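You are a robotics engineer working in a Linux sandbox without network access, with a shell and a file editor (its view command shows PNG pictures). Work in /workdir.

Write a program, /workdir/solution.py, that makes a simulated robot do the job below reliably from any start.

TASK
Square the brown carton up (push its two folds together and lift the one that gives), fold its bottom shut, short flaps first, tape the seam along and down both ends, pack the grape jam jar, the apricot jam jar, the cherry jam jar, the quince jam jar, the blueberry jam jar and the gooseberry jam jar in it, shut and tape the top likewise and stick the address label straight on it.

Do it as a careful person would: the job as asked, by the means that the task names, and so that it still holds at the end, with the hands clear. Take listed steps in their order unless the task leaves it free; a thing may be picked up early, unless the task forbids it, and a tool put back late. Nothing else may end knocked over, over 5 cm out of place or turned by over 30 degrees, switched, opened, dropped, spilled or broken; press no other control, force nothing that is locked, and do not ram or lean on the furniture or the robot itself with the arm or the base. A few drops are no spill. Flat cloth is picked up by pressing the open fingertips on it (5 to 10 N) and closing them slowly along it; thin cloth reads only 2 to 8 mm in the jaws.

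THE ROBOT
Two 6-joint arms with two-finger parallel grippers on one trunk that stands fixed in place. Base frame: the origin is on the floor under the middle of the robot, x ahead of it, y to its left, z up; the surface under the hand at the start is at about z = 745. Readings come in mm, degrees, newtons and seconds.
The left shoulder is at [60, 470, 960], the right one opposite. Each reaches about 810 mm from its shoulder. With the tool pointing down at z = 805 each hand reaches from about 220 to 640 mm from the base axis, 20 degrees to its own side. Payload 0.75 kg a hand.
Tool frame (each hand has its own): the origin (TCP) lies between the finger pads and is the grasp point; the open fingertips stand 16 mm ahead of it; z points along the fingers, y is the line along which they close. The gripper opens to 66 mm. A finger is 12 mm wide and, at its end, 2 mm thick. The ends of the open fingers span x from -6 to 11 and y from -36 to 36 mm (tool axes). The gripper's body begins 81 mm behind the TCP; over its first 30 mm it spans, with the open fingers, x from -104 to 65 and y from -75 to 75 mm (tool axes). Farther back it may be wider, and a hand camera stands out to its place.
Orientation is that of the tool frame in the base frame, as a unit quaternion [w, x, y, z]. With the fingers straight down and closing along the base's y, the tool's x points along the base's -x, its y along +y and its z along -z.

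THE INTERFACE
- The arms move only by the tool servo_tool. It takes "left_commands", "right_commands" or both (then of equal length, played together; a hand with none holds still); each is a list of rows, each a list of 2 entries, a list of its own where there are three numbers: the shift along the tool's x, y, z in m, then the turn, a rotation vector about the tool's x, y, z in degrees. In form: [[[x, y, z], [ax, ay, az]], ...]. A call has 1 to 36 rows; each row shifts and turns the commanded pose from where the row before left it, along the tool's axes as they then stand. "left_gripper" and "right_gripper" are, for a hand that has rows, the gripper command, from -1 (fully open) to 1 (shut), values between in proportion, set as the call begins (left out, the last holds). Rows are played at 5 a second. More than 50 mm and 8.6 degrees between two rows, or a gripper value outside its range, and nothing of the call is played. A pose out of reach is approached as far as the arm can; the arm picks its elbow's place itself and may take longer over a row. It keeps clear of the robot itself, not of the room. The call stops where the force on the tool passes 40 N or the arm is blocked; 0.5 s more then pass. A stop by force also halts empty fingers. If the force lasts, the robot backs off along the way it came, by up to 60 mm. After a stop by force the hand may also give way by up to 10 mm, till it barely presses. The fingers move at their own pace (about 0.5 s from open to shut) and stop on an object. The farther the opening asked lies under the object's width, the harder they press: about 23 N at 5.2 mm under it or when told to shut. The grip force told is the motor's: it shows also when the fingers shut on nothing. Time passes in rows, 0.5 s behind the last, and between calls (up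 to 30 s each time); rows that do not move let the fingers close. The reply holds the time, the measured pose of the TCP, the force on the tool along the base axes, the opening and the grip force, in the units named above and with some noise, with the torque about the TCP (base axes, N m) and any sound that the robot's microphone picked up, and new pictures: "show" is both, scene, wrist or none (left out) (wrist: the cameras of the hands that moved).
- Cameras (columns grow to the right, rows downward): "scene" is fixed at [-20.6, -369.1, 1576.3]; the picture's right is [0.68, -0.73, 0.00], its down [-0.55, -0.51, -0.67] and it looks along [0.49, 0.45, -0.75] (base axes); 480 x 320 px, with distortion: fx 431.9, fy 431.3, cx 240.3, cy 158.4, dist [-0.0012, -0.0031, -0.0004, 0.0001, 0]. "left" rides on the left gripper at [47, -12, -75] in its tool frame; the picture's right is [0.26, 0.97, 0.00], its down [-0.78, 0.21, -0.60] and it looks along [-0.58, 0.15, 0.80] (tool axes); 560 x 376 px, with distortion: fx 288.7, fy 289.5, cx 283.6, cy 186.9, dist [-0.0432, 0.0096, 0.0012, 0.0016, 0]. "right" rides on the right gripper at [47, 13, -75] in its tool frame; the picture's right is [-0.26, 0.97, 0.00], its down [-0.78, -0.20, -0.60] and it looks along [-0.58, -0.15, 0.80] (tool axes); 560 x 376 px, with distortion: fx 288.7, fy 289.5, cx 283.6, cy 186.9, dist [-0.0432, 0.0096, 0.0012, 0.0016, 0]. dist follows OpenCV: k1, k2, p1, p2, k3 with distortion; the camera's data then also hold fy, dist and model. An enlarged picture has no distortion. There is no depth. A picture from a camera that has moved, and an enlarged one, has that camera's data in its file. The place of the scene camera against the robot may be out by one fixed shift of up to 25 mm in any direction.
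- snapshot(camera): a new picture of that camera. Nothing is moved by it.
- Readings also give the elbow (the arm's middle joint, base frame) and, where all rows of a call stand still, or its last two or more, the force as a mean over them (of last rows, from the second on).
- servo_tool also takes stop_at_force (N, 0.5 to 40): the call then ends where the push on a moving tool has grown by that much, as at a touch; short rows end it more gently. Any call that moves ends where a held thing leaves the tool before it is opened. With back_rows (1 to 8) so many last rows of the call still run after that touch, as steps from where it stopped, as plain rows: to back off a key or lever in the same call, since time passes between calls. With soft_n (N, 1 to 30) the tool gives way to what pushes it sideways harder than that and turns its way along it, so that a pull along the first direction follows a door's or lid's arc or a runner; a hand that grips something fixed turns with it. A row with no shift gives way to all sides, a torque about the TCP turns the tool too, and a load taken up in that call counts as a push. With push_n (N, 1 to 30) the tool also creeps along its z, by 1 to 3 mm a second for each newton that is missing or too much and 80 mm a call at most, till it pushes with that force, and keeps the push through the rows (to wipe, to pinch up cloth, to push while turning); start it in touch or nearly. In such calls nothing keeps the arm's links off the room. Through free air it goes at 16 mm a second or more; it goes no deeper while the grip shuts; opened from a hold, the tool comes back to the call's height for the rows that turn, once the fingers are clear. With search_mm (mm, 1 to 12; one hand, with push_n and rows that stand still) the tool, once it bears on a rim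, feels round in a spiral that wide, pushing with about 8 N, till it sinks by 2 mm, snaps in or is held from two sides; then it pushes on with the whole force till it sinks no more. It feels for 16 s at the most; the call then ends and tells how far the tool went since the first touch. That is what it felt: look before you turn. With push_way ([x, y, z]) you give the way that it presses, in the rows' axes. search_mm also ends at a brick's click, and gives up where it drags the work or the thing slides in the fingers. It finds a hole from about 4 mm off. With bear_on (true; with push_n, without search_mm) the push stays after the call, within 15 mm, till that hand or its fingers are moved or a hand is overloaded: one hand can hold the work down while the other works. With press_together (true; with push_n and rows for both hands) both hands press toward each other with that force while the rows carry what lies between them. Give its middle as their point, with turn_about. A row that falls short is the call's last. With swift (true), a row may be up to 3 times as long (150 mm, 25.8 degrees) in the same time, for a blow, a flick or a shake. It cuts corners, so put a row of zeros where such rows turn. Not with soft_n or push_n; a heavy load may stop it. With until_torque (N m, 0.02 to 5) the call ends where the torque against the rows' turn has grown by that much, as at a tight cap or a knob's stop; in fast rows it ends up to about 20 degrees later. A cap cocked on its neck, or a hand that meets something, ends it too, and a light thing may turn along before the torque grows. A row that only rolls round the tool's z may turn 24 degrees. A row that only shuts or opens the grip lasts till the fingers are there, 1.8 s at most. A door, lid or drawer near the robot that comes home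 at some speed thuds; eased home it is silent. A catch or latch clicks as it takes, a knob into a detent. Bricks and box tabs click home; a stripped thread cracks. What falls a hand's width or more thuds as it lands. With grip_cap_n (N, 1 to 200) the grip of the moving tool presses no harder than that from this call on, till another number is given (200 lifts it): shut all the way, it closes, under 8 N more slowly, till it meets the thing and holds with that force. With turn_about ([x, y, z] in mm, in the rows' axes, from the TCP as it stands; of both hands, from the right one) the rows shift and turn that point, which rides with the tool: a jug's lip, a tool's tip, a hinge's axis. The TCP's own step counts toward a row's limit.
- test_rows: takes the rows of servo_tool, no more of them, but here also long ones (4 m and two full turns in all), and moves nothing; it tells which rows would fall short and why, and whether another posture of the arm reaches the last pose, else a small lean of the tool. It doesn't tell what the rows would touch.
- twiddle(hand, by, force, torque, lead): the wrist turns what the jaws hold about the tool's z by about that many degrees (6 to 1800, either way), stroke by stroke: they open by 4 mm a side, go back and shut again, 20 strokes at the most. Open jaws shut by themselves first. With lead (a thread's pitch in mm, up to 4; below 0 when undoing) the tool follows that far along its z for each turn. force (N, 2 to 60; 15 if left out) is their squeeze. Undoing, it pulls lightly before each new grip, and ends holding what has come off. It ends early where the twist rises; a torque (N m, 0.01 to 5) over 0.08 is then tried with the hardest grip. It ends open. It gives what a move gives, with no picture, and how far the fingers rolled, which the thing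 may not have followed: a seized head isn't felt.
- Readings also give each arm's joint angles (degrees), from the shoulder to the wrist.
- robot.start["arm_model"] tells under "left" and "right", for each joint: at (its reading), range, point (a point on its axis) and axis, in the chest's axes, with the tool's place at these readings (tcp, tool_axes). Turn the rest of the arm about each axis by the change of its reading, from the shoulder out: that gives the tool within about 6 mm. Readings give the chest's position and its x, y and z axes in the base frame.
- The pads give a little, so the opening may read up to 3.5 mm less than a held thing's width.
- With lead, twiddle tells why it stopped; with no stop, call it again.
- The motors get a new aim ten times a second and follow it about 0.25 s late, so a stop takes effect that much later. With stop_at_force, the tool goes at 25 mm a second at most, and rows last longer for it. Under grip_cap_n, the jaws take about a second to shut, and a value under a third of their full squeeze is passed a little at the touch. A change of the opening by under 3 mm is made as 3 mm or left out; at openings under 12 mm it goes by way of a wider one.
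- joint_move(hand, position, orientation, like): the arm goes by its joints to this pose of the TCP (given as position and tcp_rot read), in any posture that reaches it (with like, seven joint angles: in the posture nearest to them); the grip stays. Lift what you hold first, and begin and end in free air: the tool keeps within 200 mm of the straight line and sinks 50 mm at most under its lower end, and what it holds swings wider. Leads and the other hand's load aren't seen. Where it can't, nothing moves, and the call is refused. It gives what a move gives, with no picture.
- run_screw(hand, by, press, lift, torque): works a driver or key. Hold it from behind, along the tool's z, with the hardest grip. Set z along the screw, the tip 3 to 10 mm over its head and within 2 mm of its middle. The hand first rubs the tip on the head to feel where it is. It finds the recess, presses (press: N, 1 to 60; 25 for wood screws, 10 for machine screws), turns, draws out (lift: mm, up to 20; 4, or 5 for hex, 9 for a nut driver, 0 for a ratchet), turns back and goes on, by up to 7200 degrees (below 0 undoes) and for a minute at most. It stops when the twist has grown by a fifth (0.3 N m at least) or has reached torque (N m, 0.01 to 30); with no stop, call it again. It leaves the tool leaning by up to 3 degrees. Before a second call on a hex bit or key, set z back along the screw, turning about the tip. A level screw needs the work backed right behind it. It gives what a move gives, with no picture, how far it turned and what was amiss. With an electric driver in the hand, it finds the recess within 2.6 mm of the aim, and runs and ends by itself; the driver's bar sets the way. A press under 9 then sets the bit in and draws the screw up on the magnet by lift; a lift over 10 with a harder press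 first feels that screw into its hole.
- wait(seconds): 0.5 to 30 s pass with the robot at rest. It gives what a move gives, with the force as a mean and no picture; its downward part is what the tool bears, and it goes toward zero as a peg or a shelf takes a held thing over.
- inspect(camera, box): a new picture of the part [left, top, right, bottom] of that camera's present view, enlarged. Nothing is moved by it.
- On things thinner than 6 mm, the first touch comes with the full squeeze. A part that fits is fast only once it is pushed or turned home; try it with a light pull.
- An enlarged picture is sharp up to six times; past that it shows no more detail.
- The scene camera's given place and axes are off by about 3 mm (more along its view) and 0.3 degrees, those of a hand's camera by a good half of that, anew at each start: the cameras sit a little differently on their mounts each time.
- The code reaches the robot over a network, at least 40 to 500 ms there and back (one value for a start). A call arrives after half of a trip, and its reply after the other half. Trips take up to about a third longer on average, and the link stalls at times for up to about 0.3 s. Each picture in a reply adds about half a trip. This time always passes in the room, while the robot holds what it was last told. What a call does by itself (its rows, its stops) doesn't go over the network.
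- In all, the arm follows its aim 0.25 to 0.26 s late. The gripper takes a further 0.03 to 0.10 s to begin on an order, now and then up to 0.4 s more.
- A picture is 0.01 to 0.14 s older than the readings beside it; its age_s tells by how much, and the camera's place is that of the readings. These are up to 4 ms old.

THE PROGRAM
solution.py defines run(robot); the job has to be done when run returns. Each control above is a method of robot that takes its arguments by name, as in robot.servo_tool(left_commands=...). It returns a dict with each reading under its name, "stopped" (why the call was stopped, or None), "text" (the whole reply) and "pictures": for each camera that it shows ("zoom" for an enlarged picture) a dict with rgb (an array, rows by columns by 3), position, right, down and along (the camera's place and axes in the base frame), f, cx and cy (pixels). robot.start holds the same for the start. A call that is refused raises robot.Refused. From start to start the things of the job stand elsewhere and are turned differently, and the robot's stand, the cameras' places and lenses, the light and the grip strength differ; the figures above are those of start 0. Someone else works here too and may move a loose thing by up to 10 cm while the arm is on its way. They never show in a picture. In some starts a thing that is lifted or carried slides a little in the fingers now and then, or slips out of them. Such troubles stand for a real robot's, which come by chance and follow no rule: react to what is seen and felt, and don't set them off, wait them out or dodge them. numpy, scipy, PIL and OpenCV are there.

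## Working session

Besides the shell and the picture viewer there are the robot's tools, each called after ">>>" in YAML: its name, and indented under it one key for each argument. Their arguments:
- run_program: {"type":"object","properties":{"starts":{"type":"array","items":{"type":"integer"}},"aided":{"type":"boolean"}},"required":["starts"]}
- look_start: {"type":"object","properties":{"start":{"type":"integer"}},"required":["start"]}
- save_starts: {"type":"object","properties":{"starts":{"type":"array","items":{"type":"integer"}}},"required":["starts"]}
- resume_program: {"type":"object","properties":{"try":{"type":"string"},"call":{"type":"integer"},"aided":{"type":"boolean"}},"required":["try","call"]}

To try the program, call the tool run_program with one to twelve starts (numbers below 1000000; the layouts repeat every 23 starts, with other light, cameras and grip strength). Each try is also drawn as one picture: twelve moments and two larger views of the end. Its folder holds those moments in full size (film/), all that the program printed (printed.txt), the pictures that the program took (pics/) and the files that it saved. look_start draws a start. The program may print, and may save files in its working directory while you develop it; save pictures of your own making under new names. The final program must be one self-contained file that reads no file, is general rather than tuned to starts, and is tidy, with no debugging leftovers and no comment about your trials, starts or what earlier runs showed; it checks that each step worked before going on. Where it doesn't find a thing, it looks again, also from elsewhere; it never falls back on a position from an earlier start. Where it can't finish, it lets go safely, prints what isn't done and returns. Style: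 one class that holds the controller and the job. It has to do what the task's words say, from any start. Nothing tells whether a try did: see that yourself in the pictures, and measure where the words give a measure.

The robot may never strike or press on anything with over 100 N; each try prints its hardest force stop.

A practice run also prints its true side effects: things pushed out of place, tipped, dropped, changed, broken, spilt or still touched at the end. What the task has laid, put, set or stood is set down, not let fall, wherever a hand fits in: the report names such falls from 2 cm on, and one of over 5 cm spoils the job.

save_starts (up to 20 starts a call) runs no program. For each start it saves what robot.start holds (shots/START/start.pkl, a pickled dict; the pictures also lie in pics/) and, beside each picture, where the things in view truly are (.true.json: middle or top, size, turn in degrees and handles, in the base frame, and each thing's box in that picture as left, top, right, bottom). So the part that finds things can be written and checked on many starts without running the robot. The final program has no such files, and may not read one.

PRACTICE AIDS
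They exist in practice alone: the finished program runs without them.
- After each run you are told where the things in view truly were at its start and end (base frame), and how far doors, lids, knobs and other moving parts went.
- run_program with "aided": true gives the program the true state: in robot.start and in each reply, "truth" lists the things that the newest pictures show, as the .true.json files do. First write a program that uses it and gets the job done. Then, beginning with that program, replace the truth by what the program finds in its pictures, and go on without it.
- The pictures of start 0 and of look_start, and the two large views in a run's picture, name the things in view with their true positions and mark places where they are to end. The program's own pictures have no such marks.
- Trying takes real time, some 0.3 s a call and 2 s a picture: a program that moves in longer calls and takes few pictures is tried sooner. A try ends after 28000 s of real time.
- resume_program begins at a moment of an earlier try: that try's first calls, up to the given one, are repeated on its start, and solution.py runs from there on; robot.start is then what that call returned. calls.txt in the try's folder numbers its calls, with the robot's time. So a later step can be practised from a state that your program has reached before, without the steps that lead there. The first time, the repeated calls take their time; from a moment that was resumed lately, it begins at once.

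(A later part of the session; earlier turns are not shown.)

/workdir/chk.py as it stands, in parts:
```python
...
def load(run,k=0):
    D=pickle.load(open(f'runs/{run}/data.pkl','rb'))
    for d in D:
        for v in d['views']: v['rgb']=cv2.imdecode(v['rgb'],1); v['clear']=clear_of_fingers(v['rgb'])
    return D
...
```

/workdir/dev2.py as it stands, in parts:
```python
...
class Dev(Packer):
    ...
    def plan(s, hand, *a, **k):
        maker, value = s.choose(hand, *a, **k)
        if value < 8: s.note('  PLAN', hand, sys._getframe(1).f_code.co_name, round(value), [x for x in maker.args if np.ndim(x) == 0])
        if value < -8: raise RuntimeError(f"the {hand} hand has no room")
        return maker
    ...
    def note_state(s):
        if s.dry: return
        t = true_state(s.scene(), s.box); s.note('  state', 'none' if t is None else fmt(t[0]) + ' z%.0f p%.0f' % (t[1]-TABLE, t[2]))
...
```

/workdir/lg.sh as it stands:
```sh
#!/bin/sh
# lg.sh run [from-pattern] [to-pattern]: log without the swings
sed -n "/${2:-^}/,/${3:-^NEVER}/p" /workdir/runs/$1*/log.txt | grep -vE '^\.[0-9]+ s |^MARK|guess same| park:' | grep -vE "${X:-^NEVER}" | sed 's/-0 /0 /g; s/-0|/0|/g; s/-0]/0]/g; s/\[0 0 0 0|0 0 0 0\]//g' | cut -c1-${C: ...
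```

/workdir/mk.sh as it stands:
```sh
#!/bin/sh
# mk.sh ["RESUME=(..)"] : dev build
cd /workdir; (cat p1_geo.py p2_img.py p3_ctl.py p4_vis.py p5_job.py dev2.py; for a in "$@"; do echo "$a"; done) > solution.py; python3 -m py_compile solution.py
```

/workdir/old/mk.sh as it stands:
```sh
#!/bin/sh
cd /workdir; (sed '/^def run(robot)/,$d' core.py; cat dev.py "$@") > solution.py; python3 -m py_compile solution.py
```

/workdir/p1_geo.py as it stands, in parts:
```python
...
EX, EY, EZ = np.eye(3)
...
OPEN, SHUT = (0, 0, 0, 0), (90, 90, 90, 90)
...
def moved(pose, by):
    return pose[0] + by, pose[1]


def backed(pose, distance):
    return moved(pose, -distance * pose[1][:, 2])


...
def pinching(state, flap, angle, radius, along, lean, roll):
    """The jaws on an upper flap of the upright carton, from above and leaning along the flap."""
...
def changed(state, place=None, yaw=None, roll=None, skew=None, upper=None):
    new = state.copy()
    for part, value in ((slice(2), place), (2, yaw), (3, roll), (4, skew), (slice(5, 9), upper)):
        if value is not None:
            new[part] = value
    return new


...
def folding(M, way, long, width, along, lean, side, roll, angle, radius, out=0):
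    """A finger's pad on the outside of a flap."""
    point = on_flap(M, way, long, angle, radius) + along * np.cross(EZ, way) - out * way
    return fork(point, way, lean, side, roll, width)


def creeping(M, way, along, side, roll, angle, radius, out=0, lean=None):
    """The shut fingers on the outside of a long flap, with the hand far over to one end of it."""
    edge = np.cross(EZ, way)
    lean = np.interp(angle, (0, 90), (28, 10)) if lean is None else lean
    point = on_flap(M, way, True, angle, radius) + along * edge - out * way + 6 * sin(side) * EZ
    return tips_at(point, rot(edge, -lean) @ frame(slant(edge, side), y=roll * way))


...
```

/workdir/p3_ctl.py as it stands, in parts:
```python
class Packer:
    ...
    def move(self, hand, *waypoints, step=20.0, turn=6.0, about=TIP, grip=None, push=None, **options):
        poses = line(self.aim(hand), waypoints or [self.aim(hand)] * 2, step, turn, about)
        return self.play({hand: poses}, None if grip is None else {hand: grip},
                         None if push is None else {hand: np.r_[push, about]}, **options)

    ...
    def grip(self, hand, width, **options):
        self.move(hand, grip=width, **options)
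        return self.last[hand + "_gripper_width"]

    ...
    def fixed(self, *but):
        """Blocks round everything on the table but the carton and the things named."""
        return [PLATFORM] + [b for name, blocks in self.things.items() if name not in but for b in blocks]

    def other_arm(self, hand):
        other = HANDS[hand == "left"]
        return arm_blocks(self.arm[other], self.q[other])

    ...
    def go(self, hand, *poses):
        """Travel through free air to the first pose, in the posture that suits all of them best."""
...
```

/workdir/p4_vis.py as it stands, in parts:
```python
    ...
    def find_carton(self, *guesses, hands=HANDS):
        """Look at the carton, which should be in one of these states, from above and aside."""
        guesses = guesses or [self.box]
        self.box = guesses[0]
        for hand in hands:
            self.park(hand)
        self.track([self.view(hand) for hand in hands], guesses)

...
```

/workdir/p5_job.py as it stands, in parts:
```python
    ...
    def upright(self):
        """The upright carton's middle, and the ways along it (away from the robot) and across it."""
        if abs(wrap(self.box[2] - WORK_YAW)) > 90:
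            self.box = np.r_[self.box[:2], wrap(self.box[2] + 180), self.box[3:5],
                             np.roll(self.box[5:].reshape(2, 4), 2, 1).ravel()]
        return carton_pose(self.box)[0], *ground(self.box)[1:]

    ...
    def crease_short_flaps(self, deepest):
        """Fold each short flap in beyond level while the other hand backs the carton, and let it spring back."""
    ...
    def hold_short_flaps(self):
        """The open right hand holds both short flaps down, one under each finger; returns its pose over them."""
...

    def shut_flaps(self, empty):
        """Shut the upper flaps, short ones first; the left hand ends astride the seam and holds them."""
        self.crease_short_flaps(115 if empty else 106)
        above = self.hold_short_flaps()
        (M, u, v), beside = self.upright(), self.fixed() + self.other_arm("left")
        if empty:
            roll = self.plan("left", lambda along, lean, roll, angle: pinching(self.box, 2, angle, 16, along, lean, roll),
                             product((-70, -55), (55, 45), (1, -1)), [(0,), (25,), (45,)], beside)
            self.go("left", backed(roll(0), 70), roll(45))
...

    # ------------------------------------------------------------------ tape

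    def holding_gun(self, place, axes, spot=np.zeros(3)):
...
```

```bash
cd /workdir && ./lg.sh 106 'hold_short' | tail -40; ls runs/106_start4/film runs/106_start4/pics | tail -20
```

```text
.228 p hold_short_flaps:1191 |l [272 55 926] e[0.5 -0.6 5.1] F[-1 2 1] w0
.229 p hold_short_flaps:1192 |r [328 -21 930] e[2.6 -0.4 4 ] F[2 3 3] w66
.230 p hold_short_flaps:1193 |r [318 -17 921] e[5.9 -4.8 -0.8] F[0 -2 2] w66
.231 p hold_short_flaps:1194 |l [240 75 1015] e[-0.2 1 -0.1] F[0 -2 -1] w0
  state 320 1 y-29.8 r0 k87.3 [0 95 -3 83|0 1 0 -1] z119 p0
.235 p shut_flaps:1208 |l [287 105 935] e[1.4 0.7 0.4] F[1 0 0] w40
.236 p shut_flaps:1209 |l [286 103 936] e[1 -0.5 1 ] F[1 -1 -1] w2
.237 p shut_flaps:1210 |l [276 89 929] e[-0.9 -0.9 1.3] F[-1 -3 4] w3
.238 p shut_flaps:1211 |l [279 95 933] e[-1.6 -0.7 0.8] F[0 0 0] w2
.239 p shut_flaps:1212 |l [279 95 933] e[-1.4 -1.1 0.4] F[-1 -1 -1] w30
.240 p shut_flaps:1213 |l [224 112 969] e[0.3 0.2 -1.2] F[0 1 -3] w30
  state 319 4 y-30.3 r0 k87.4 [0 95 18 82|0 1 0 -1] z119 p0
.245 p shut_flaps:1219 |l [291 114 989] e[-0.6 -0.1 -0.4] F[-2 0 0] w0
.246 p shut_flaps:1220 |l [278 79 970] e[9 3.5 4 ] F[1 1 2] w0
  state 318 3 y-30.2 r0 k87.3 [0 95 37 82|0 1 0 -1] z119 p-0
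.248 p shut_flaps:1222 |l [276 78 927] e[12.3 11.3 -4.1] F[2 7 13] w0
  state 303 -13 y-22.2 r0 k88.8 [12 95 19 81|0 1 0 -1] z119 p-0
.250 p shut_flaps:1225 |r [314 -14 994] e[0.2 -0.8 -1.3] F[2 3 0] w66
.253 p shut_flaps:1233 |r [273 -85 995] e[0 4 9.6] F[-1 2 7] w0
.254 p shut_flaps:1234 |r [297 -44 979] e[-1.1 0.1 -0.3] F[0 -1 -1] w0
.255 p shut_flaps:1235 |r [346 -48 935] e[-0.3 2.8 8.8] F[2 3 14] w0
  state 302 -16 y-22.3 r0 k88.9 [1 84 18 77|0 1 0 -1] z118 p-0
.257 p shut_flaps:1239 |l [310 39 941] e[2.2 9.9 -1.7] F[-6 18 3] w0
.258 p shut_flaps:1240 |l [315 35 942] e[17.2 22.7 0.8] F[0 -6 3] w64 STOP stopped in row 6 (left hand): the force on the tool passed its limit at 40 N (the readings are 
EXC close_end:1341/shut_flaps:1240/move:666/play:660/check:628 RuntimeError('stopped in row 6 (left hand): the force on the tool passed its limit at 40 N (the readings ar
261_right.json
261_right.png
262_scene.json
262_scene.png
265_left.json
265_left.png
266_right.json
266_right.png
267_scene.json
267_scene.png
272_scene.json
272_scene.png
281_scene.json
281_scene.png
287_scene.json
287_scene.png
289_scene.json
289_scene.png
296_scene.json
296_scene.png
```

View /workdir/runs/106_start4/film.png

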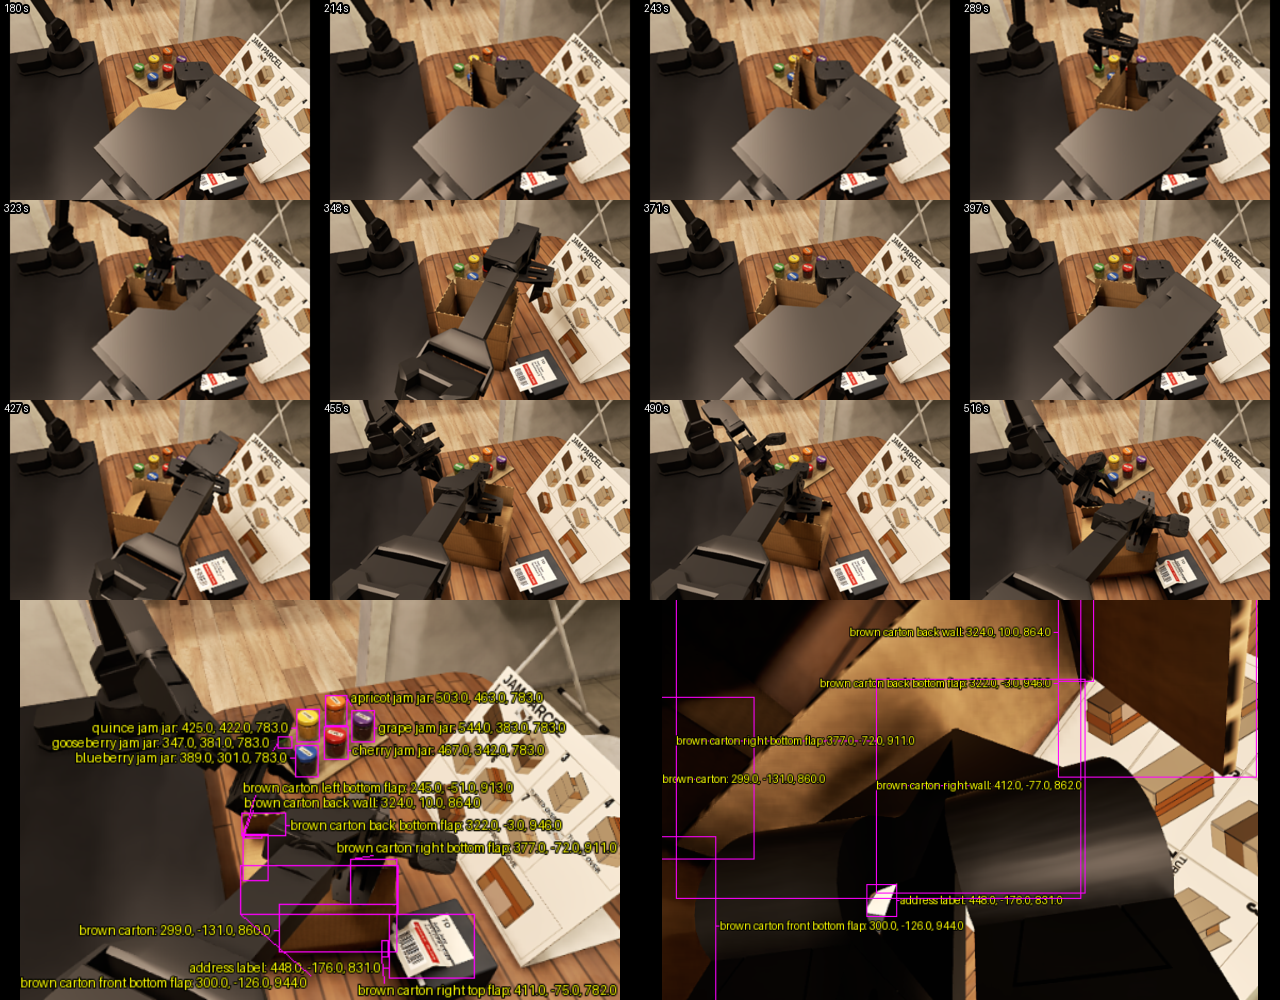

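```bash
cd /workdir && ls old | tr '\n' ' '; cat old/e25.py | head -70; grep -n "def shut" -A48 sk.py | head -120; cat runs/061_start4/log.txt | cut -c1-200 | tail -50
```

```text
ana.py bot.py cal1.py cal2.py cal3.py cal4.py cal5.py cal6.py cal7.py core.py dev.py dry.py e1.py e10.py e11.py e12.py e13.py e14.py e15.py e16.py e17.py e18.py e19.py e2.py e20.py e21.py e22.py e23.py e24.py e25.py e26.py e27.py e28.py e29.py e3.py e30.py e31.py e32.py e33.py e34.py e35.py e36.py e37.py e38.py e39.py e4.py e40.py e41.py e42.py e43.py e44.py e45.py e46.py e47.py e48.py e5.py e50.py e6.py e7.py e8.py e9.py fitk.py gun.py kin.py mk.sh mosaic.py sk.py t1.py t2.py t3.py t4.py t5.py t6.py t7.py t8.py RESUME=('059_start4','b')
def job(b):
    cfit(b); M,yaw=middle(b.fit); M=M-3.5*EZ; u=rot(EZ,yaw)@EX; v=np.cross(EZ,u); dry=hasattr(b,'dry')
    def go(step=12,grips=None,pushes=None,**L): return cfit(b,r=b.play({h:b.line(b.aim(h),P,step) for h,P in L.items()},grips,pushes,show='scene'))
    r=lambda a,r,up=0:fork(flap_point(M,-u,0,a,r)-15*v+up*EZ,-u,0,-14,-1,66)
    cam=np.sign(b.aim('left')[1][:,1]@v)
    def l(a,back=0,al=-70,lean=55):
        H=M+70*v+48.5*EZ; R=frame(u*sin(lean)-EZ*cos(lean),y=cam*v); p=1.75*v+al*u+32*EZ-R@TIP-back*R[:,2]; T=rot(u,a)
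        return H+T@p,T@R
    go(right=[r(92,67,70)],pushes={'right':0*EZ})
    go(left=[l(a) for a in (50,55)]); go(left=[l(a) for a in (60,65)],pushes={'left':-12*EZ})
    g=lambda a,r,out,*o:fork(flap_point(M,v,1,a,r)-out*v-25*u,v,*o,0)
    o=choose(b,'right',[(30,s,c) for s in (0,10,-10,20,-20,30,-30) for c in (1,-1)],lambda *s:[g(*a,*s) for a in((0,95,30),(0,50,0),(45,50,0),(90,50,0))],other=True)
    f=lambda a,r,out=0:g(a,r,out,*o)
    b.extra=tube_boxes(*b.fit); b.go('right',f(0,95,30),f(90,50))
    go(right=[f(0,60,20)],grips={'right':0}); go(right=[f(a,62) for a in (0,8,15)],step=8); go(right=[f(a,60) for a in (22,30)],step=8)
    if b.flaps['front bottom flap']<18 and not dry: return
    go(right=[f(a,48) for a in (45,60,75,92)],step=8,pushes={'right':-10*EZ}); b.note(round(arms_apart(b.q))); b.mark('a')
    go(left=[l(a) for a in (55,45,35)],pushes={'left':0*EZ}); b.grip('left',30); go(left=[l(30,70)])
    def s(a,r,out=0,al=-72,lean=50):
        R=frame(u*sin(lean)-EZ*cos(lean),y=cam*v); return flap_point(M,-v,1,a,r)+(out-33)*v+al*u-R@TIP+6*sin(lean)*EZ,R
    go(left=[s(0,90,5)],grips={'left':66}); go(left=[s(10,55),s(30,52),s(45,48)]); go(left=[s(60,44),s(75,40),s(91,37)],pushes={'left':-16*EZ},step=6); b.note(round(arms_apart(b.q)))
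    go(right=[f(60,55),f(20,90,20)],pushes={'right':0*EZ}); b.zoom(M+50*EZ,130); b.M,b.u=M,u; b.mark('b')
    b.go('right',(vec(350,-400,1000),down(0))); b.grip('right',66,show='wrist'); b.note(b.T.get('red tape gun')); b.zoom(M+50*EZ,130); b.mark('c')
125:def shut(b,M,u,v,start=0,deep=115,crease=True):
126-    dry=hasattr(b,'dry'); W=44; I={'left':u,'right':-u}
127-    def go(step=12,grips=None,pushes=None,**L): return cfit(b,r=b.play({h:b.line(b.aim(h),P,step) for h,P in L.items()},grips,pushes,show='scene'))
128-    g=lambda h,a,r,out,*o:fork(flap_point(M,I[h],0,a,r)-out*I[h],I[h],*o,W)
129-    o={h:choose(b,h,[(l,s,c) for l in (20,30) for s in (0,10,-10,20,-20,30,-30) for c in (1,-1)],lambda *s:[g(h,*a,*s) for a in((start,95,18),(0,15,0),(45,50,0),(90,50,0),(deep,50,0))]) for h in HANDS}
130-    f=lambda h,a,r,out=0:g(h,a,r,out,*o[h]); L=lambda *a:[f('left',*x) for x in a]; Rr=lambda *a:[f('right',*x) for x in a]
131-    for h in HANDS: b.go(h,f(h,start,95,18),f(h,90,50))
132-    sweep=[(a,54) for a in np.linspace(start,deep,9)]
133-    go(left=L((start,55,18),(start,55,4)),right=Rr((start,55,18),(start,55,4)),grips={h:W for h in HANDS})
134-    go(left=L(*sweep)); go(left=L(*sweep[::-1][:6])); go(right=Rr(*sweep)); go(right=Rr(*sweep[::-1][:6],(20,95,10))); b.mark('s')
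135-    l=lambda a,r,out=0:fork(flap_point(M,u,0,a,r)+20*v-out*u,u,35,0,1,0)
136-    r=lambda a,r,up=0:fork(flap_point(M,-u,0,a,r)-15*v+up*EZ,-u,0,-14,-1,66)
137-    go(left=L((20,95,10))); b.go('left',l(20,85),l(90,42)); b.go('right',r(30,90),r(92,66),r(92,67,60))
138-    go(left=[l(20,85),l(45,50),l(70,44),l(93,42)],grips={'left':0})
139-    go(right=[r(35,55),r(45,52),r(70,52),r(92,54)],grips={'right':66}); go(right=[r(92,69,-3)],step=5,pushes={'right':-6*EZ}); go(left=[l(70,44),l(45,50),l(10,95,10)]); b.mark('h')
140-    if crease:
141-        p=lambda a,back,al,lean,cam:pinch_flap(M,-v,1,a,back,al,lean,cam)
142-        o=choose(b,'left',[(al,l,c) for al in (70,55) for l in (-55,-45) for c in (1,-1)],lambda *o:[p(a,k,*o) for a,k in((0,70),(0,0),(25,0),(45,0))],other=True)
143-        l=lambda a,back=0:p(a,back,*o)
144-        b.go('left',l(0,70),l(45)); b.move('left',l(0),grip=40,step=15); b.note(b.grip('left',0))
145-        go(left=[l(a) for a in range(5,46,5)],pushes={'left':-8*EZ}); go(left=[l(a) for a in (40,35,30,25)],pushes={'left':0*EZ}); b.grip('left',30); go(left=[l(22,70)])
146-    def lp(a,r,out,al,side,cam,lean=None):
147-        R=rot(u,-np.interp(a,(0,90),(28,10)) if lean is None else -lean)@frame(u*sin(side)-EZ*cos(side),y=cam*v); return flap_point(M,-v,1,a,r)+out*v+al*u-R@TIP+6*sin(side)*EZ,R
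148-    o=choose(b,'left',[(al,s,c) for al in (-50,-65) for s in (45,50) for c in (-1,1)],lambda *o:[lp(*a,*o) for a in((0,95,25),(0,60,0),(25,58,0),(48,52,0))],other=True)
149-    l=lambda a,r,out=0:lp(a,r,out,*o)
150-    b.go('left',l(0,95,25),l(90,50)); go(left=[l(0,62,20)],grips={'left':0}); go(left=[l(a,60) for a in (0,8,15,22,30)]+[l(40,55),l(48,52)],step=8); b.note(arms_apart(b.q))
151-    go(right=[r(92,67,70)],pushes={'right':0*EZ}); b.go('right',(M-150*v+30*u+210*EZ,b.aim('right')[1]))
152-    go(left=[l(60,50),l(75,48),l(91,45)],step=8,pushes={'left':-20*EZ})
153-    g=lambda a,r,out,al,*o:fork(flap_point(M,v,1,a,r)-out*v+al*u,v,*o,0)
154-    o2=choose(b,'right',[(30,s,c) for s in (0,10,-10,20,-20,30,-30) for c in (-1,1)],lambda *s:[g(*a,*s) for a in((0,95,30,0),(0,50,0,0),(45,50,0,0),(90,50,0,45))],other=True)
155-    f=lambda a,r,out=0,al=0:g(a,r,out,al,*o2)
156-    b.go('right',f(0,95,30),f(90,50)); go(right=[f(0,60,20)],grips={'right':0}); go(right=[f(a,61) for a in (0,8,15,22,30)],step=8)
157-    go(right=[f(a,50) for a in (45,60)]+[f(75,52,0,45),f(92,48,0,45)],step=8,pushes={'right':-10*EZ})
158-    s=lambda up:(lambda p,R:(p+up*EZ,R))(*lp(90,70,0,-15,50,o[2],0))
159-    go(left=[lp(78,55,0,-15,50,o[2],0)],pushes={'left':0*EZ}); go(left=[s(10)],grips={'left':66},step=4); go(left=[s(-1)],step=4,pushes={'left':-25*EZ}); b.note(arms_apart(b.q))
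160-    go(right=[f(60,55,0,45),f(20,90,20,45)],pushes={'right':0*EZ}); b.M,b.u=M,u
   FIT A [203.5  35.2 863.9] u [-30.3   0. ] w [0.0, -0.0, -1.0] th 87.3 rms 0.2 kb=43 fb=-2 ft=2 lb=91 rb=91 
123 play t287 |r [323 31 992] e[2.9 1.1 -1.6] r0 F[4 9 1] w66
   FIT A [203.5  35.3 863.7] u [-30.3  -0. ] w [0.0, 0.0, -1.0] th 87.3 rms 0.2 kb=43 fb=-2 lb=83 rb=88 
124 play t289 |l [277 116 934] e[1.7 1.5 -1.7] r1 F[0 0 2] w2
   FIT A [202.5  33.2 863.7] u [-30.2   0. ] w [0.0, 0.0, -1.0] th 87.3 rms 0.2 kb=53 fb=-2 lb=85 rb=89 
125 play t291 |l [275 113 927] e[1.4 1.6 -2.1] r1 F[-1 -2 5] w2
   FIT A [201.5  33.1 863.7] u [-30.2  -0. ] w [0.0, 0.0, -1.0] th 87.3 rms 0.2 kb=64 fb=-2 lb=86 rb=89 
choose right 12.0 (30, 0, -1)
126 swing t294 |r [244 -61 1110] e[4 2 -1.3] r0 F[5 10 4] w66
127 swing t295 |r [252 -40 1026] e[-0.7 1.3 7.7] r1 F[-1 0 3] w66
128 play t298 |r [258 -31 985] e[-0.1 1.7 1.8] r0 F[0 1 0] w0
   FIT A [201.5  33.1 863.9] u [-30.2  -0.1] w [-0.0, 0.0, -1.0] th 87.3 rms 0.2 kb=64 fb=-2 lb=87 lt=-1 rb=89 
129 play t301 |r [275 -6 981] e[-1.1 -4.3 -2.3] r1 F[-3 -8 -1] w0
   FIT A [204.2  33.4 864. ] u [-29.8  -0.1] w [-0.0, -0.0, -1.0] th 87.7 rms 0.2 kb=65 fb=12 lb=87 lt=-1 rb=89 
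130 play t303 |r [283 8 976] e[-0.2 -2.8 -0.6] r1 F[-2 -5 0] w0
   FIT A [206.8  34.3 863.9] u [-29.6  -0.1] w [-0.0, 0.0, -1.0] th 88.0 rms 0.2 kb=65 kt=2 fb=26 lb=87 lt=-1 rb=89 
131 play t307 |r [295 30 933] e[1.1 1.1 8 ] r1 F[0 -3 10] w0
   FIT A [206.9  34.3 864. ] u [-29.6  -0.1] w [-0.0, 0.0, -1.0] th 88.2 rms 0.2 kb=65 fb=78 lb=89 lt=-1 rb=89 
19
MARK a call 131
132 play t310 |l [283 126 944] e[1.8 1.8 -2.2] r1 F[-1 -3 1] w2
   FIT A [206.5  32.2 863.7] u [-29.6  -0. ] w [0.0, 0.0, -1.0] th 88.4 rms 0.2 kb=34 fb=84 lb=89 rb=89 
133 play t312 |l [283 126 944] e[1.9 1.6 -1.3] r1 F[0 0 -2] w30
134 play t315 |l [223 140 982] e[-0.1 0.6 0.1] r0 F[0 -2 -1] w30
   FIT A [206.1  32.  863.8] u [-29.6   0. ] w [0.0, 0.0, -1.0] th 88.4 rms 0.2 kb=34 fb=85 lb=89 rb=89 
135 play t318 |l [280 124 1018] e[0.2 -0.6 2.3] r0 F[0 2 -1] w66
   FIT A [206.1  32.  863.7] u [-29.6  -0. ] w [0.0, 0.0, -1.0] th 88.5 rms 0.2 kb=34 fb=85 lb=90 rb=89 
136 play t322 |l [260 90 964] e[0.8 0.5 1 ] r0 F[0 0 1] w66
   FIT A [206.1  32.  863.7] u [-29.6   0. ] w [0.0, 0.0, -1.0] th 88.5 rms 0.2 kb=42 fb=86 lb=90 rb=89 
137 play t325 |l [258 86 927] e[0.9 1 -1.6] r1 F[1 2 7] w66
   FIT A [205.6  31.1 863.9] u [-29.6  -0.1] w [-0.0, 0.0, -1.0] th 88.5 rms 0.2 kb=90 fb=90 lb=90 lt=-1 rb=90 
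31
138 play t329 |r [275 -6 1008] e[1.6 0.5 -0.5] r0 F[2 4 -1] w0
   FIT A [205.6  30.9 864. ] u [-29.6  -0.1] w [-0.0, 0.0, -1.0] th 88.5 rms 0.2 kb=90 fb=90 ft=4 lb=90 lt=-1 rb=90 
   STATE  carton:[292, -20, 864] y-30.0 t90 kbf=89.7 fbf=89.5 inside:[327, 42, 906] y-30.0 tNone lbf=89.6 ltf=-1.3 lw=88.4 rbf=89.7
MARK b call 139
140 swing t332 |r [353 -399 1070] e[3.3 1.1 -0.1] r0 F[7 4 3] w0
141 swing t333 |r [352 -399 1006] e[1.8 0.6 5.9] r1 F[1 1 4] w0
142 play t336 |r [352 -399 1003] e[1.8 0.9 3.3] r1 F[2 1 3] w66
None
   STATE  carton:[292, -20, 864] y-30.0 t90 kbf=89.5 fbf=89.3 inside:[327, 42, 906] y-30.0 tNone lbf=89.6 ltf=-1.3 lw=88.4 rbf=89.7
MARK c call 143
```

```bash
cd /workdir && python3 - <<'E'
s=open('p5_job.py').read()
a=s.index("    def shut_flaps(self, empty):")
b=s.index("    # ------------------------------------------------------------------ tape\n")
s=s[:a]+'''    def start_long_flap(self, empty):
        """The left hand folds its long flap over the short ones; gives the poses by which it lets go again.

        The empty carton would slide away from a push, so there the jaws take the flap and roll it.
        """
        (M, _, v), beside = self.upright(), self.fixed() + self.other_arm("left")
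        if empty:
            roll = self.plan("left", lambda along, lean, roll, angle: pinching(self.box, 2, angle, 16, along, lean, roll),
                             product((-70, -55), (55, 45), (1, -1)), [(0,), (25,), (45,)], beside)
            self.go("left", backed(roll(0), 70), roll(65))
            self.move("left", roll(0), step=15, grip=40)
            self.grip("left", 0)
            self.move("left", *map(roll, range(5, 46, 5)), push=-8 * EZ)
            return [roll(55), roll(65)], [roll(55), roll(45), roll(35)], backed(roll(30), 70)
        push = self.plan("left", partial(creeping, M, -v), product((-60, -75), (50, 35, 65), (-1, 1)),
                         [(0, 95, 25), (0, 58), (48, 52), (65, 52)], beside, 0)
        self.go("left", push(0, 95, 25), push(65, 52))
        self.move("left", push(0, 62, 20), step=12, grip=0)
        self.move("left", *[push(angle, 60) for angle in (0, 8, 15, 22, 30)], push(40, 55), push(48, 52), step=8)
        return [push(65, 52)], [push(45, 55), push(25, 60)], push(10, 95, 10)

    def shut_flaps(self, empty):
        """Shut the upper flaps, short ones first; the left hand ends astride the seam and holds them."""
        self.crease_short_flaps(115 if empty else 106)
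        above = self.hold_short_flaps()
        M, u, v = self.upright()
        onward, back, away = self.start_long_flap(empty)
        self.note_state()
        self.move("right", above, step=12, push=0 * EZ)
        self.move("left", *onward, step=8, push=-12 * EZ * empty)
        self.box = changed(self.box, upper=(self.box[5], 90, 65, 90))
        self.note_state()

        def pushing(middle, side, roll, angle, radius, out=0):
            return folding(M, v, True, 0, np.interp(angle, (60, 90), (middle, -45)), 30, side, roll, angle, radius, out)

        right = self.plan("right", pushing, product((15, 0, -15), (0, 10, -10, 20, -20, 30, -30), (-1, 1)),
                          [(0, 95, 30), (0, 50), (45, 50), (90, 50)], self.fixed() + self.other_arm("right"), 0)
        self.go("right", right(0, 95, 30), right(90, 50))
        self.move("right", right(0, 60, 20), step=12, grip=0)
        self.move("right", *[right(angle, 61) for angle in (0, 8, 15, 22, 30)], right(45, 55), right(60, 52), step=8)
        self.note_state()
        self.move("right", right(75, 50), right(90, 48), step=8, push=-15 * EZ)
        self.note_state()
        self.move("left", *back, step=8, push=0 * EZ)
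        self.grip("left", 30)
        self.move("left", away)
        self.box = changed(self.box, upper=(85, 90, 32, 90))
        self.note_state()

        def astride(along, side, roll, angle, radius, out=0):
            return creeping(M, -v, along, side, roll, angle, radius, out - 33, 0)

        left = self.plan("left", astride, product((-15, -25), (50, 40, 60), (-1, 1)), [(0, 100, 5), (30, 52), (90, 38)],
                         self.fixed() + self.other_arm("left"))
        self.go("left", left(0, 100, 5), left(90, 38))
        self.grip("left", 66)
        self.move("left", left(10, 55), left(30, 52), left(45, 48), left(60, 44), step=10)
        self.move("left", left(75, 41), left(90, 38), step=6, push=-25 * EZ)
        self.note_state()
        self.move("right", right(70, 55), moved(right(60, 55), 60 * EZ - 50 * v), step=12, push=0 * EZ)
        self.find_carton(changed(self.box, upper=SHUT), hands=["right"])
        if self.box[5:9].min() < 80:
            raise RuntimeError("a flap has sprung open")

'''+s[b:]
open('p5_job.py','w').write(s)
E
./mk.sh "RESUME=('105_start4',5)"; python3 dry.py 4 | tail -3; grep -A14 '== 5' /tmp/dry/4/log.txt | cut -c1-150;  grep -A14 '== 16' /tmp/dry/4/log.txt | cut -c1-150
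```

```text
4 ok calls 418 9s
== 5 shutting and taping its bottom
MARK 5 call 82 t0 cpu3
START ('right', 0, -10, 1) 1
START ('left', 0, -20, -1) 1
MARK shut1 call 139 t0 cpu4
heard ['', '', '', '', '', '', '', '', '', '', '', '', '', '', '']
== 6 laying it on its side
MARK 6 call 181 t0 cpu4
righting ('left', -15, 30, 1) 11
TIP (380, 5, -60) 11
== 7 turning it over
MARK 7 call 192 t0 cpu5
righting ('left', -15, 30, 1) 11
== 8 placing it for packing
MARK 8 call 202 t0 cpu5
== 16 shutting and taping its top
MARK 16 call 293 t0 cpu7
START ('right', 0, -10, 1) 1
START ('left', 0, -20, -1) 1
MARK shut0 call 352 t0 cpu8
heard ['', '', '', '', '', '', '', '', '', '', '', '', '', '', '']
== 17 sticking the label on
MARK 17 call 394 t0 cpu9
LABEL (30, 1) 11
DONE
```

>>> resume_program:
  try: "105_start4"
  call: 174
  aided: true

```text
start 4: the program ran to its end; ended at 543 s after 98 calls; force stops 0; side effects: jam carton back bottom is still touched; jam carton front bottom is still touched; picture: runs/107_start4/film.png
truly, at the start (base frame, mm): grape jam jar middle [544.0, 383.0, 783.0], turned 126.0 degrees; brown carton inside top [317.0, -5.0, 818.0], turned 0.0 degrees; apricot jam jar middle [503.0, 463.0, 783.0], turned 104.0 degrees; cherry jam jar middle [467.0, 342.0, 783.0], turned 138.0 degrees; quince jam jar middle [425.0, 422.0, 783.0], turned 113.0 degrees; blueberry jam jar middle [389.0, 301.0, 783.0], turned 118.0 degrees; gooseberry jam jar middle [347.0, 381.0, 783.0], turned 130.0 degrees; address label middle [443.0, -176.0, 820.0], turned -87.0 degrees; brown carton left wall middle [286.0, 37.0, 753.0], turned to 2.0 degrees (shut 90.0, open 0.0); brown carton left bottom flap middle [287.0, -43.0, 753.0], turned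 to 0.0 degrees (shut 90.0, open 0.0); brown carton left top flap middle [286.0, 116.0, 753.0], turned to 0.0 degrees (shut 90.0, open 0.0); brown carton front bottom flap middle [317.0, -47.0, 747.0], turned to 0.0 degrees (shut 90.0, open 0.0); brown carton front top flap middle [316.0, 121.0, 747.0], turned to 0.0 degrees (shut 90.0, open 0.0); brown carton back wall middle [456.0, 38.0, 756.0], turned to 178.0 degrees (shut 90.0, open 0.0); brown carton back bottom flap middle [457.0, -46.0, 756.0], turned to 0.0 degrees (shut 90.0, open 0.0); brown carton back top flap middle [456.0, 121.0, 756.0], turned to 0.0 degrees (shut 90.0, open 0.0)
truly, at the end (base frame, mm): brown carton middle [295.0, -53.0, 864.0], turned -29.0 degrees; grape jam jar middle [544.0, 383.0, 783.0], turned 126.0 degrees; brown carton inside top [330.0, 9.0, 906.0], turned -29.0 degrees; apricot jam jar middle [503.0, 463.0, 783.0], turned 104.0 degrees; cherry jam jar middle [467.0, 342.0, 783.0], turned 138.0 degrees; quince jam jar middle [425.0, 422.0, 783.0], turned 113.0 degrees; blueberry jam jar middle [389.0, 301.0, 783.0], turned 118.0 degrees; gooseberry jam jar middle [347.0, 381.0, 783.0], turned 130.0 degrees; address label middle [443.0, -176.0, 820.0], turned -87.0 degrees; brown carton left bottom flap middle [271.0, 43.0, 909.0], turned to 89.4 degrees (shut 90.0, open 0.0); brown carton front bottom flap middle [313.0, -22.0, 916.0], turned to 83.3 degrees (shut 90.0, open 0.0); brown carton back bottom flap middle [345.0, 43.0, 916.0], turned to 83.6 degrees (shut 90.0, open 0.0); brown carton right bottom flap middle [386.0, -23.0, 909.0], turned to 89.4 degrees (shut 90.0, open 0.0); brown carton left wall middle [240.0, 60.0, 864.0], turned to 91.4 degrees (shut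 90.0, open 0.0); brown carton back wall middle [362.0, 74.0, 864.0], turned to 88.6 degrees (shut 90.0, open 0.0); red tape gun middle [341.0, -434.0, 774.0], turned -7.0 degrees
truly, parts that move: brown carton left wall turns from 90 (shut) to 0 (open) degrees: 2 at the start, 2 to 91.4 on the way, 91.4 at the end; brown carton left bottom flap turns from 90 (shut) to 0 (open) degrees: 0 at the start, -1.3 to 90 on the way, 89.4 at the end; brown carton left top flap turns from 90 (shut) to 0 (open) degrees: 0 at the start, -0.6 to 0 on the way, -0.5 at the end; brown carton front bottom flap turns from 90 (shut) to 0 (open) degrees: 0 at the start, -0.1 to 90.3 on the way, 83.3 at the end; brown carton front top flap turns from 90 (shut) to 0 (open) degrees: 0 at the start, 0 to 0 on the way, 0 at the end; brown carton back wall turns from 90 (shut) to 0 (open) degrees: 178 at the start, 88.6 to 178 on the way, 88.6 at the end; brown carton back bottom flap turns from 90 (shut) to 0 (open) degrees: 0 at the start, -3.3 to 90.3 on the way, 83.6 at the end; brown carton back top flap turns from 90 (shut) to 0 (open) degrees: 0 at the start, 0 to 0.6 on the way, 0.6 at the end
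EXC shutting and taping its bottom stopped in row 5 (right hand): the held thing left the tool; the commanded pose is now the measured one
```

```bash
cd /workdir && ./lg.sh 107 'start_long' | head -90
```

```text
.235 p start_long_flap:1209 |l [285 109 935] e[0.9 0.9 0 ] F[1 0 1] w40
.236 p start_long_flap:1210 |l [285 108 935] e[0.5 0 0.3] F[0 0 0] w2
.237 p start_long_flap:1211 |l [276 94 929] e[-0.5 -0.6 0.5] F[-1 2 4] w3
  state 322 9 y-29.4 r0 k87.3 [0 94 41 83|0 1 0 -1] z119 p-0
.239 p shut_flaps:1227 |r [317 -10 994] e[0.9 -1.3 -1.5] F[-2 -4 -3] w66
.240 p shut_flaps:1228 |l [273 89 922] e[-1.5 -1.2 0.1] F[-1 0 8] w2
  state 321 9 y-29.3 r0 k87.2 [0 89 60 86|0 1 0 0] z119 p0
.244 p shut_flaps:1238 |r [265 -78 986] e[1.7 -1.4 0.4] F[1 0 -1] w0
.245 p shut_flaps:1239 |r [299 -18 964] e[4.8 0.9 10.7] F[2 -2 4] w0
  state 326 13 y-28.5 r0 k88.1 [48 89 61 88|0 1 0 0] z119 p-0
.247 p shut_flaps:1241 |r [330 -36 926] e[-19 8.7 -1.2] F[-8 -3 9] w0
  state 326 12 y-28.6 r0 k88.7 [90 90 61 90|0 1 0 -1] z119 p0
.249 p shut_flaps:1243 |l [280 99 930] e[1.7 2.4 -0.4] F[-2 1 0] w2
.250 p shut_flaps:1244 |l [280 98 929] e[1.2 1.1 -1.2] F[0 0 -2] w30
.251 p shut_flaps:1245 |l [219 109 966] e[-0.4 0.9 -0.1] F[0 -2 -1] w30
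  state 329 11 y-28.8 r0 k90.9 [90 90 34 90|0 1 0 -1] z119 p0
.255 p shut_flaps:1255 |l [320 58 1034] e[-1.7 -0.8 4.8] F[-2 2 1] w66
.256 p shut_flaps:1256 |l [303 20 959] e[2.2 0.3 6.8] F[0 -4 4] w66
.257 p shut_flaps:1257 |l [301 21 928] e[1 1.8 -3 ] F[0 1 13] w66
  state 330 12 y-29.1 r0 k91.4 [90 90 90 90|0 1 0 -1] z119 p0
.259 p shut_flaps:1259 |r [272 -60 1014] e[0.2 1 -1.2] F[1 3 -1] w0
  BOX 329 10 y-29.1 r0 k91.4 [90 90 90 90|0 1 0 -1]  guess 322 7 y-28.5 r0 k87.3 [90 90 90 90|0 1 0 -1]
.267 p take_gun:1277 |r [296 -429 796] e[-0.6 -0.4 0.1] F[-1 3 -2] w56
.269 p take_gun:1280 |r [316 -430 768] e[0.8 1 1.3] F[0 3 5] w56
.270 p take_gun:1281 |r [316 -432 768] e[0.3 -1.5 1.3] F[-1 -3 2] w22
.271 p take_gun:1285 |r [315 -431 797] e[-0.6 -0.2 -0.4] F[-2 1 -4] w22
.272 p take_gun:1286 |r [319 -430 886] e[3.6 1.4 -21.3] F[-1 2 -2] w0 STOP stopped in row 5 (right hand): the held thing left the tool; the commanded pose is now the meas
EXC close_end:1360/tape_end:1363/take_gun:1286/shift:683/move:666/play:660/check:628 RuntimeError('stopped in row 5 (right hand): the held thing left the tool; the comman
```

```bash
cd /workdir && cat gun.py | cut -c1-260; grep -h "take_gun\|droop" runs/09[0-9]*/log.txt runs/08[6-9]*/log.txt | head -20; ls runs/107_start4/pics | tail -8; python3 - <<'E'
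import json,glob
for f in sorted(glob.glob('shots/4/pics/*.true.json')):
    for t in json.load(open(f)) if isinstance(json.load(open(f)),list) else json.load(open(f))['things']:
        if 'gun' in t['name']: print(t)
E
tail -5 runs/107_start4/calls.txt | cut -c1-400
```

```text
ROLLER=vec(234.5,-34,0)
def gun_axes(s,psi):
    X=-np.cos(np.radians(psi))*EZ+np.sin(np.radians(psi))*s; Z=np.cross(EZ,s); return np.c_[X,np.cross(Z,X),Z]
def gstate(b,cam='scene'):
    b.T.pop('red tape gun',0); r=b.call('snapshot',camera=cam); g=b.T.get('red tape gun')
    if g:
        p,R=b.measured('right'); Rg=R@b.gR.T; o=p-Rg@b.gp
        b.note('   GUN handle err',(vec(*g['handles'][0])-o)@Rg,'centre',(vec(*g['centre'])-o)@Rg,g['yaw'],g['tilt'],[ (k,v) for k,v in g.items() if k not in('name','centre','size','yaw','tilt','foot_top_z','handles','box')],[t for t in r['truth'] if 'tape' in
def gun_pose(b,P,Rg): return P+Rg@(b.gp-ROLLER),Rg@b.gR
def take_gun(b,G,yaw,pitch=34,x=42):
    Rg=rot(EZ,yaw); b.gp=vec(x,0,-4); b.gR=down(0,-pitch); b.G=G,yaw
    p,R=G+Rg@b.gp,Rg@b.gR
    b.go('right',(p-70*R[:,2],R),(p,R)); b.move('right',(p-35*R[:,2],R),grip=50); b.settle('right',1.5); b.move('right',(p,R),step=10); b.note(b.grip('right',0))
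    b.load['right']=(0.62,b.gR.T@(vec(109,28,0)-b.gp))
    b.held['right']=(np.concatenate([skin(block((70,-47,-29),(243,78,29)),30),skin(block((-65,-11,-15),(70,11,15)),40)])-b.gp)@b.gR
    b.shift('right',30*EZ,step=6); b.shift('right',110*EZ); gstate(b,'right')
    g=b.T.get('red tape gun')
    if g:
        p,R=b.measured('right'); H=(vec(*g['handles'][0])-p)@R; C=(vec(*g['centre'])-p)@R; d=b.gR@(C-H)
        droop=np.degrees(np.arctan2(-d[2],d[0])); b.gR=down(0,-pitch-droop); b.gp=-b.gR@H; b.note('droop',droop,b.gp,d)
def roller(b,r,M,u):
    g=[t for t in r.get('truth') or [] if t['name']=='red tape gun']
    if not g: return
    g=g[0]; H,C=vec(*g['handles'][0]),vec(*g['centre']); Z=b.measured('right')[1]@b.gR.T@EZ; d=unit(C-H); Z=unit(Z-d*(d@Z))
    X=rot(Z,-10.4)@d; P=C+141.5*X-51*np.cross(Z,X); v=np.cross(EZ,u); A=np.c_[u,v,EZ]
    p,R=b.measured('right'); P0=p+R@b.gR.T@(ROLLER-b.gp)
    b.note('      ROLLER',((P-M)@A).round(),'vs model',((P-P0)@A).round(),'psi',round(np.degrees(np.arctan2(-X@u,-X[2]))),'side',round(np.degrees(np.arcsin(X@v)))); return P-P0
def true_right(b):
    o=vec(-1.71,.34,-.31,2.94,1.56,3.67); b.q['right']=b.q['right']+o-b.offset['right']; b.offset['right']=o
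    b.gp=vec(47.5,0,-3); b.gR=down(0,-39.7); b.load['right']=(0.62,b.gR.T@(vec(109,28,0)-b.gp))
def taper(b):
    u=b.u; cfit(b); T=middle(b.fit)[0]+52*EZ; ab=b.gR.T@(ROLLER-b.gp)
    at=lambda a,z,psi,v=0:gun_pose(b,T+a*u+z*EZ+v*np.cross(EZ,u),gun_axes(-u,psi))
    def mv(*L,step=6,F=None,pic=None,**k):
        r=b.move('right',*[at(*a) for a in L],step=step,turn=3,about=ab,pushes=None if F is None else {'right':np.r_[F[0]*u+F[1]*EZ,ab]},**k)
        r=b.zoom(T+L[-1][0]*u*0.8-10*EZ,95) if pic else b.call('snapshot',camera='scene'); roller(b,r,T,u)
    return T,u,np.cross(EZ,u),at,mv
def put_gun(b):
    G,yaw=b.G; Rg=rot(EZ,yaw); p,R=G+Rg@b.gp,Rg@b.gR
    b.go('right',(p+110*EZ,R),(p,R)); b.move('right',(p+20*EZ,R)); b.move('right',(p,R),step=4)
    b.load['right']=NO_LOAD; b.held['right']=(); b.move('right',(p,R),(p,R),(p,R)); b.grip('right',55); b.move('right',(p-60*R[:,2]+20*EZ,R)); gstate(b,'right')
def lathe(b,M0,yaw0,M1,yaw1,force=8):
    corners=skin(carton_boxes(np.zeros(3),np.eye(3),2,70)[0],999); spot=20*EZ
    def box(M,yaw,roll): return M,rot(EZ,yaw)@rot(EY,180+roll)
    def path(way):
        z=TABLE+185; out=[box(M0,yaw0,0),box(vec(*M0[:2],z),yaw0,0)]
        for t in np.linspace(0,1,25)[1:]: out.append(box(vec(*(M0+(M1-M0)*t)[:2],z),yaw0+(yaw1-yaw0)*t,way*180*t))
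        return out+[box(M1+15*EZ,yaw1,way*180),box(M1,yaw1,way*180)]
    def pose(hand,M,A,tilt,swing,cam,off=0):
        i=SIDE[hand]*A[:,1]; z=rot(EZ,swing*(hand!=b.spin))@i*cos(tilt)-EZ*sin(tilt)
        if hand==b.spin: y=cam*rot(i,swing)@A[:,0]; R=frame(z-y*(z@y),y=y)
        else: R=frame(z,x=cam*EZ)
        return M+A@spot-i*(SHORT+off+6*abs(R[:,0]@i))-R@TIP,R
    best=(-999,)
    for b.spin,way in itertools.product(HANDS,(1,-1)):
        P=path(way); plan={}
        for hand in HANDS:
            def make(*o): return [pose(hand,*P[0],*o,30)]+[pose(hand,*x,*o) for x in P]+[pose(hand,*P[-1],*o,30)]
            vals=[]
            for o in itertools.product((40,30,50,60),(0,-15,15,-30,30),(1,-1)):
                w=66*(hand==b.spin); val,Q=ease(hand,make(*o),b.fixed,w,30)
                if val>0: val=min([val]+[clearance(hand,q,carton_boxes(*x,2,70),w,70) for q,x in zip(Q[1:-1],P)])
                vals.append((min(val,10)-0.01*len(vals),o,Q))
            plan[hand]=max(vals,key=lambda x:x[0])
        val=min(plan[h][0] for h in HANDS); b.note(way,[(round(plan[h][0]),plan[h][1]) for h in HANDS])
        if val>best[0]: best=val,P,plan,b.spin
    _,P,plan,b.spin=best; b.extra=carton_boxes(*P[0],2,70)
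    for h in HANDS: b.travel(h,plan[h][2][0])
    def go(L,step,off=0,F=None,**k):
        return cfit(b,r=b.play({h:[pose(h,*x,*plan[h][1],off) for x in L] for h in HANDS},pushes=F is not None and {h:SIDE[h]*F*L[-1][1][:,1] for h in HANDS} or None,show='scene',**k))
    def legs(a,c,n): return [(a[0]+(c[0]-a[0])*t,rot(rotvec(c[1]@a[1].T),t)@a[1]) for t in np.arange(1,n+1)/n]
    b.play({h:b.line(b.aim(h),[pose(h,*P[0],*plan[h][1],4)],8) for h in HANDS},{h:66*(h==b.spin) for h in HANDS})
    go([P[0]]*5,0,F=force); b.zoom(M0,120); b.call('snapshot',camera='left'); b.call('snapshot',camera='right')
    for x in legs(P[0],P[1],8)[:4]: go([x]*2,0,F=force)
    if b.fit[0][2]<870 and not hasattr(b,'dry'): return
    go(legs(P[0],P[1],8)[4:],0,F=force)
    S=[x for a,c in zip(P[1:-3],P[2:-2]) for x in legs(a,c,2)]
    for k in range(0,48,16): go(S[k:k+16],0,F=force)
    go(legs(P[-3],P[-2],7)+legs(P[-2],P[-1],5),0,F=force); go([P[-1]]*5,0,F=0,off=3)
    b.play({h:b.line(b.aim(h),[pose(h,*P[-1],*plan[h][1],30)],8) for h in HANDS}); cfit(b); b.extra=carton_boxes(*P[-1],2,70)
def tape(b,G,yaw):
    true_right(b); b.load['right']=NO_LOAD; take_gun(b,G,yaw,x=46); b.load['right']=(0.62,b.gR.T@(vec(109,28,0)-b.gp)); b.mark('g')
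    T,u,v,at,mv=taper(b); p=-19; T-=2*EZ
    b.go('right',at(135,50,p),at(135,-40,p),at(0,12,-25),at(-115,-50,-50)); mv((135,-38,p),step=15); e=roller(b,b.call('snapshot',camera='right'),T,u); e is None or T.__isub__(e); mv((135,-38,p),step=15); b.mark('t0')
    mv((121,-40,p),step=4); mv((116,-40,p),(116,-40,p),step=2,F=(-7,0),pic=1)
    mv((116,-10,p),step=5); mv((116,4,p),(109,16,p),step=4,F=(-1,0)); mv((92,17,p),step=5,F=(0,0))
    mv((92,12,p),(92,12,p),step=2,F=(0,-12)); mv((50,12,p),step=8,pic=1); b.mark('t1')
    p0,R0=b.aim('left'); R=max((frame(-v*sin(45)-EZ*cos(45),y=cam*u) for cam in (1,-1)),key=lambda R:ease('left',[(T+52*v,R)])[0])
    side=lambda z:(T+52*v-15*u+(z+3)*EZ-R@TIP,R)
    b.move('left',(p0+25*EZ-20*u,R0),pushes={'left':0*EZ},step=12); b.go('left',side(30),side(0)); b.move('left',side(0),step=8); b.move('left',side(-1),side(-1),pushes={'left':-25*EZ})
    mv((-40,12,-25),(-95,12,-40),step=10); b.mark('t2')
    mv((-108,12,-45),step=4,F=(-2,-8),pic=1); mv((-122,8,-50),(-126,-4,-55),step=4,F=(0,0))
    mv((-122,-14,-58),(-116,-14,-58),step=2,F=(6,0),pic=1); mv((-116,-35,-58),step=5); mv((-114,-42,-55),step=3,F=(8,0),pic=1)
    mv((-114,-42,-48),(-114,-42,-36)); mv((-130,-42,-36),F=(0,0),pic=1); mv((-150,-30,-36),(-150,30,-36))
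    b.move('left',(b.aim('left')[0]+60*EZ,None),pushes={'left':0*EZ}); put_gun(b); b.zoom(T,150); b.mark('t3')
droop 11.722058216096782 [39.4 -2.3  7.3] [ 91.7  18.8 -19. ]
droop 2.246240676969514 [42.  -1.6 -6.3] [93.5 19.2 -3.7]
303_right.json
303_right.png
304_scene.json
304_scene.png
306_right.json
306_right.png
309_right.json
309_right.png
268 533.0 s snapshot
269 535.5 s servo_tool
270 537.8 s servo_tool
271 540.5 s servo_tool
272 542.9 s servo_tool
```

```bash
cd /workdir && python3 - <<'E'
from chk import *
D=load('107_start4')
for d in D[-2:]: print(d['kind'], d.get('true'))
E
cat chk.py | head -20; python3 mont.py v/m.png 2 1 runs/107_start4/pics/306_right.png runs/107_start4/pics/309_right.png runs/107_start4/film/*11*.png runs/107_start4/film/*12*.png 2>&1 | tail -1; ls runs/107_start4/film; cat mont.py
```

```text
gun {'name': 'red tape gun', 'centre': [363.0, -420.0, 774.0], 'size': [307.0, 125.0, 58.0], 'yaw': -7.0, 'tilt': 0, 'foot_top_z': [745.0, 803.0], 'handles': [[268.0, -425.0, 774.0]]}
gun_near {'name': 'red tape gun', 'centre': [363.0, -420.0, 774.0], 'size': [307.0, 125.0, 58.0], 'yaw': -7.0, 'tilt': 0, 'foot_top_z': [745.0, 803.0], 'handles': [[268.0, -425.0, 774.0]]}
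import sys,pickle; from solution import *
def load(run,k=0):
    D=pickle.load(open(f'runs/{run}/data.pkl','rb'))
    for d in D:
        for v in d['views']: v['rgb']=cv2.imdecode(v['rgb'],1); v['clear']=clear_of_fingers(v['rgb'])
    return D
if __name__=='__main__':
  D=load(sys.argv[1]); V=D[0]['views']; E=D[1]['errors']
  F=[(k,f) for k,f in enumerate(map(table_features,V)) if f]
  P=[]
  for a,one in F:
    for b,other in F:
      if b<a:
        for r in matched_rays(one,other):
            (C1,R1),(C2,R2)=[camera_pose(V[k],E[V[k]['hand']]) for k in (a,b)]
            w1,w2=unit(R1@r[0]),unit(R2@r[1]); t=np.linalg.lstsq(np.c_[w1,-w2],C2-C1,rcond=None)[0]
            if w1@w2<.95: P.append((C1+t[0]*w1+C2+t[1]*w2)/2)
  P=np.array(P); print(len(P))
  for y in range(-700,700,100):
    print(y,[('%d:%.1f'%(len(q),np.median(q[:,2])-745) if len(q)>3 else '-') for x in range(200,700,100) for q in [P[(abs(P[:,0]-x-50)<50)&(abs(P[:,1]-y-50)<50)]]])
AttributeError: 'NoneType' object has no attribute 'shape'
00_344s.png
01_348s.png
02_371s.png
03_375s.png
04_397s.png
05_427s.png
06_443s.png
07_471s.png
08_488s.png
09_493s.png
10_515s.png
11_543s.png
import cv2,numpy as np,sys,os,glob
def mont(files,cols=3,scale=1.0,out='v/m.png',rot=False):
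    ims=[]
    for f in files:
        im=cv2.imread(f) if isinstance(f,str) else f
        if rot: im=np.ascontiguousarray(im[::-1,::-1])
        if scale!=1: im=cv2.resize(im,None,fx=scale,fy=scale,interpolation=cv2.INTER_CUBIC if scale>1 else cv2.INTER_AREA)
        if isinstance(f,str): cv2.putText(im,os.path.basename(f)[:-4],(3,16),0,0.55,(255,255,0),2)
        ims.append(im)
    H=max(i.shape[0] for i in ims);W=max(i.shape[1] for i in ims)
    rows=(len(ims)+cols-1)//cols
    M=np.zeros((rows*H,cols*W,3),np.uint8)
    for k,im in enumerate(ims): M[k//cols*H:k//cols*H+im.shape[0],k%cols*W:k%cols*W+im.shape[1]]=im
    cv2.imwrite(out,M)
if __name__=='__main__':
    mont(sys.argv[4:],int(sys.argv[2]),float(sys.argv[3]),sys.argv[1])
```

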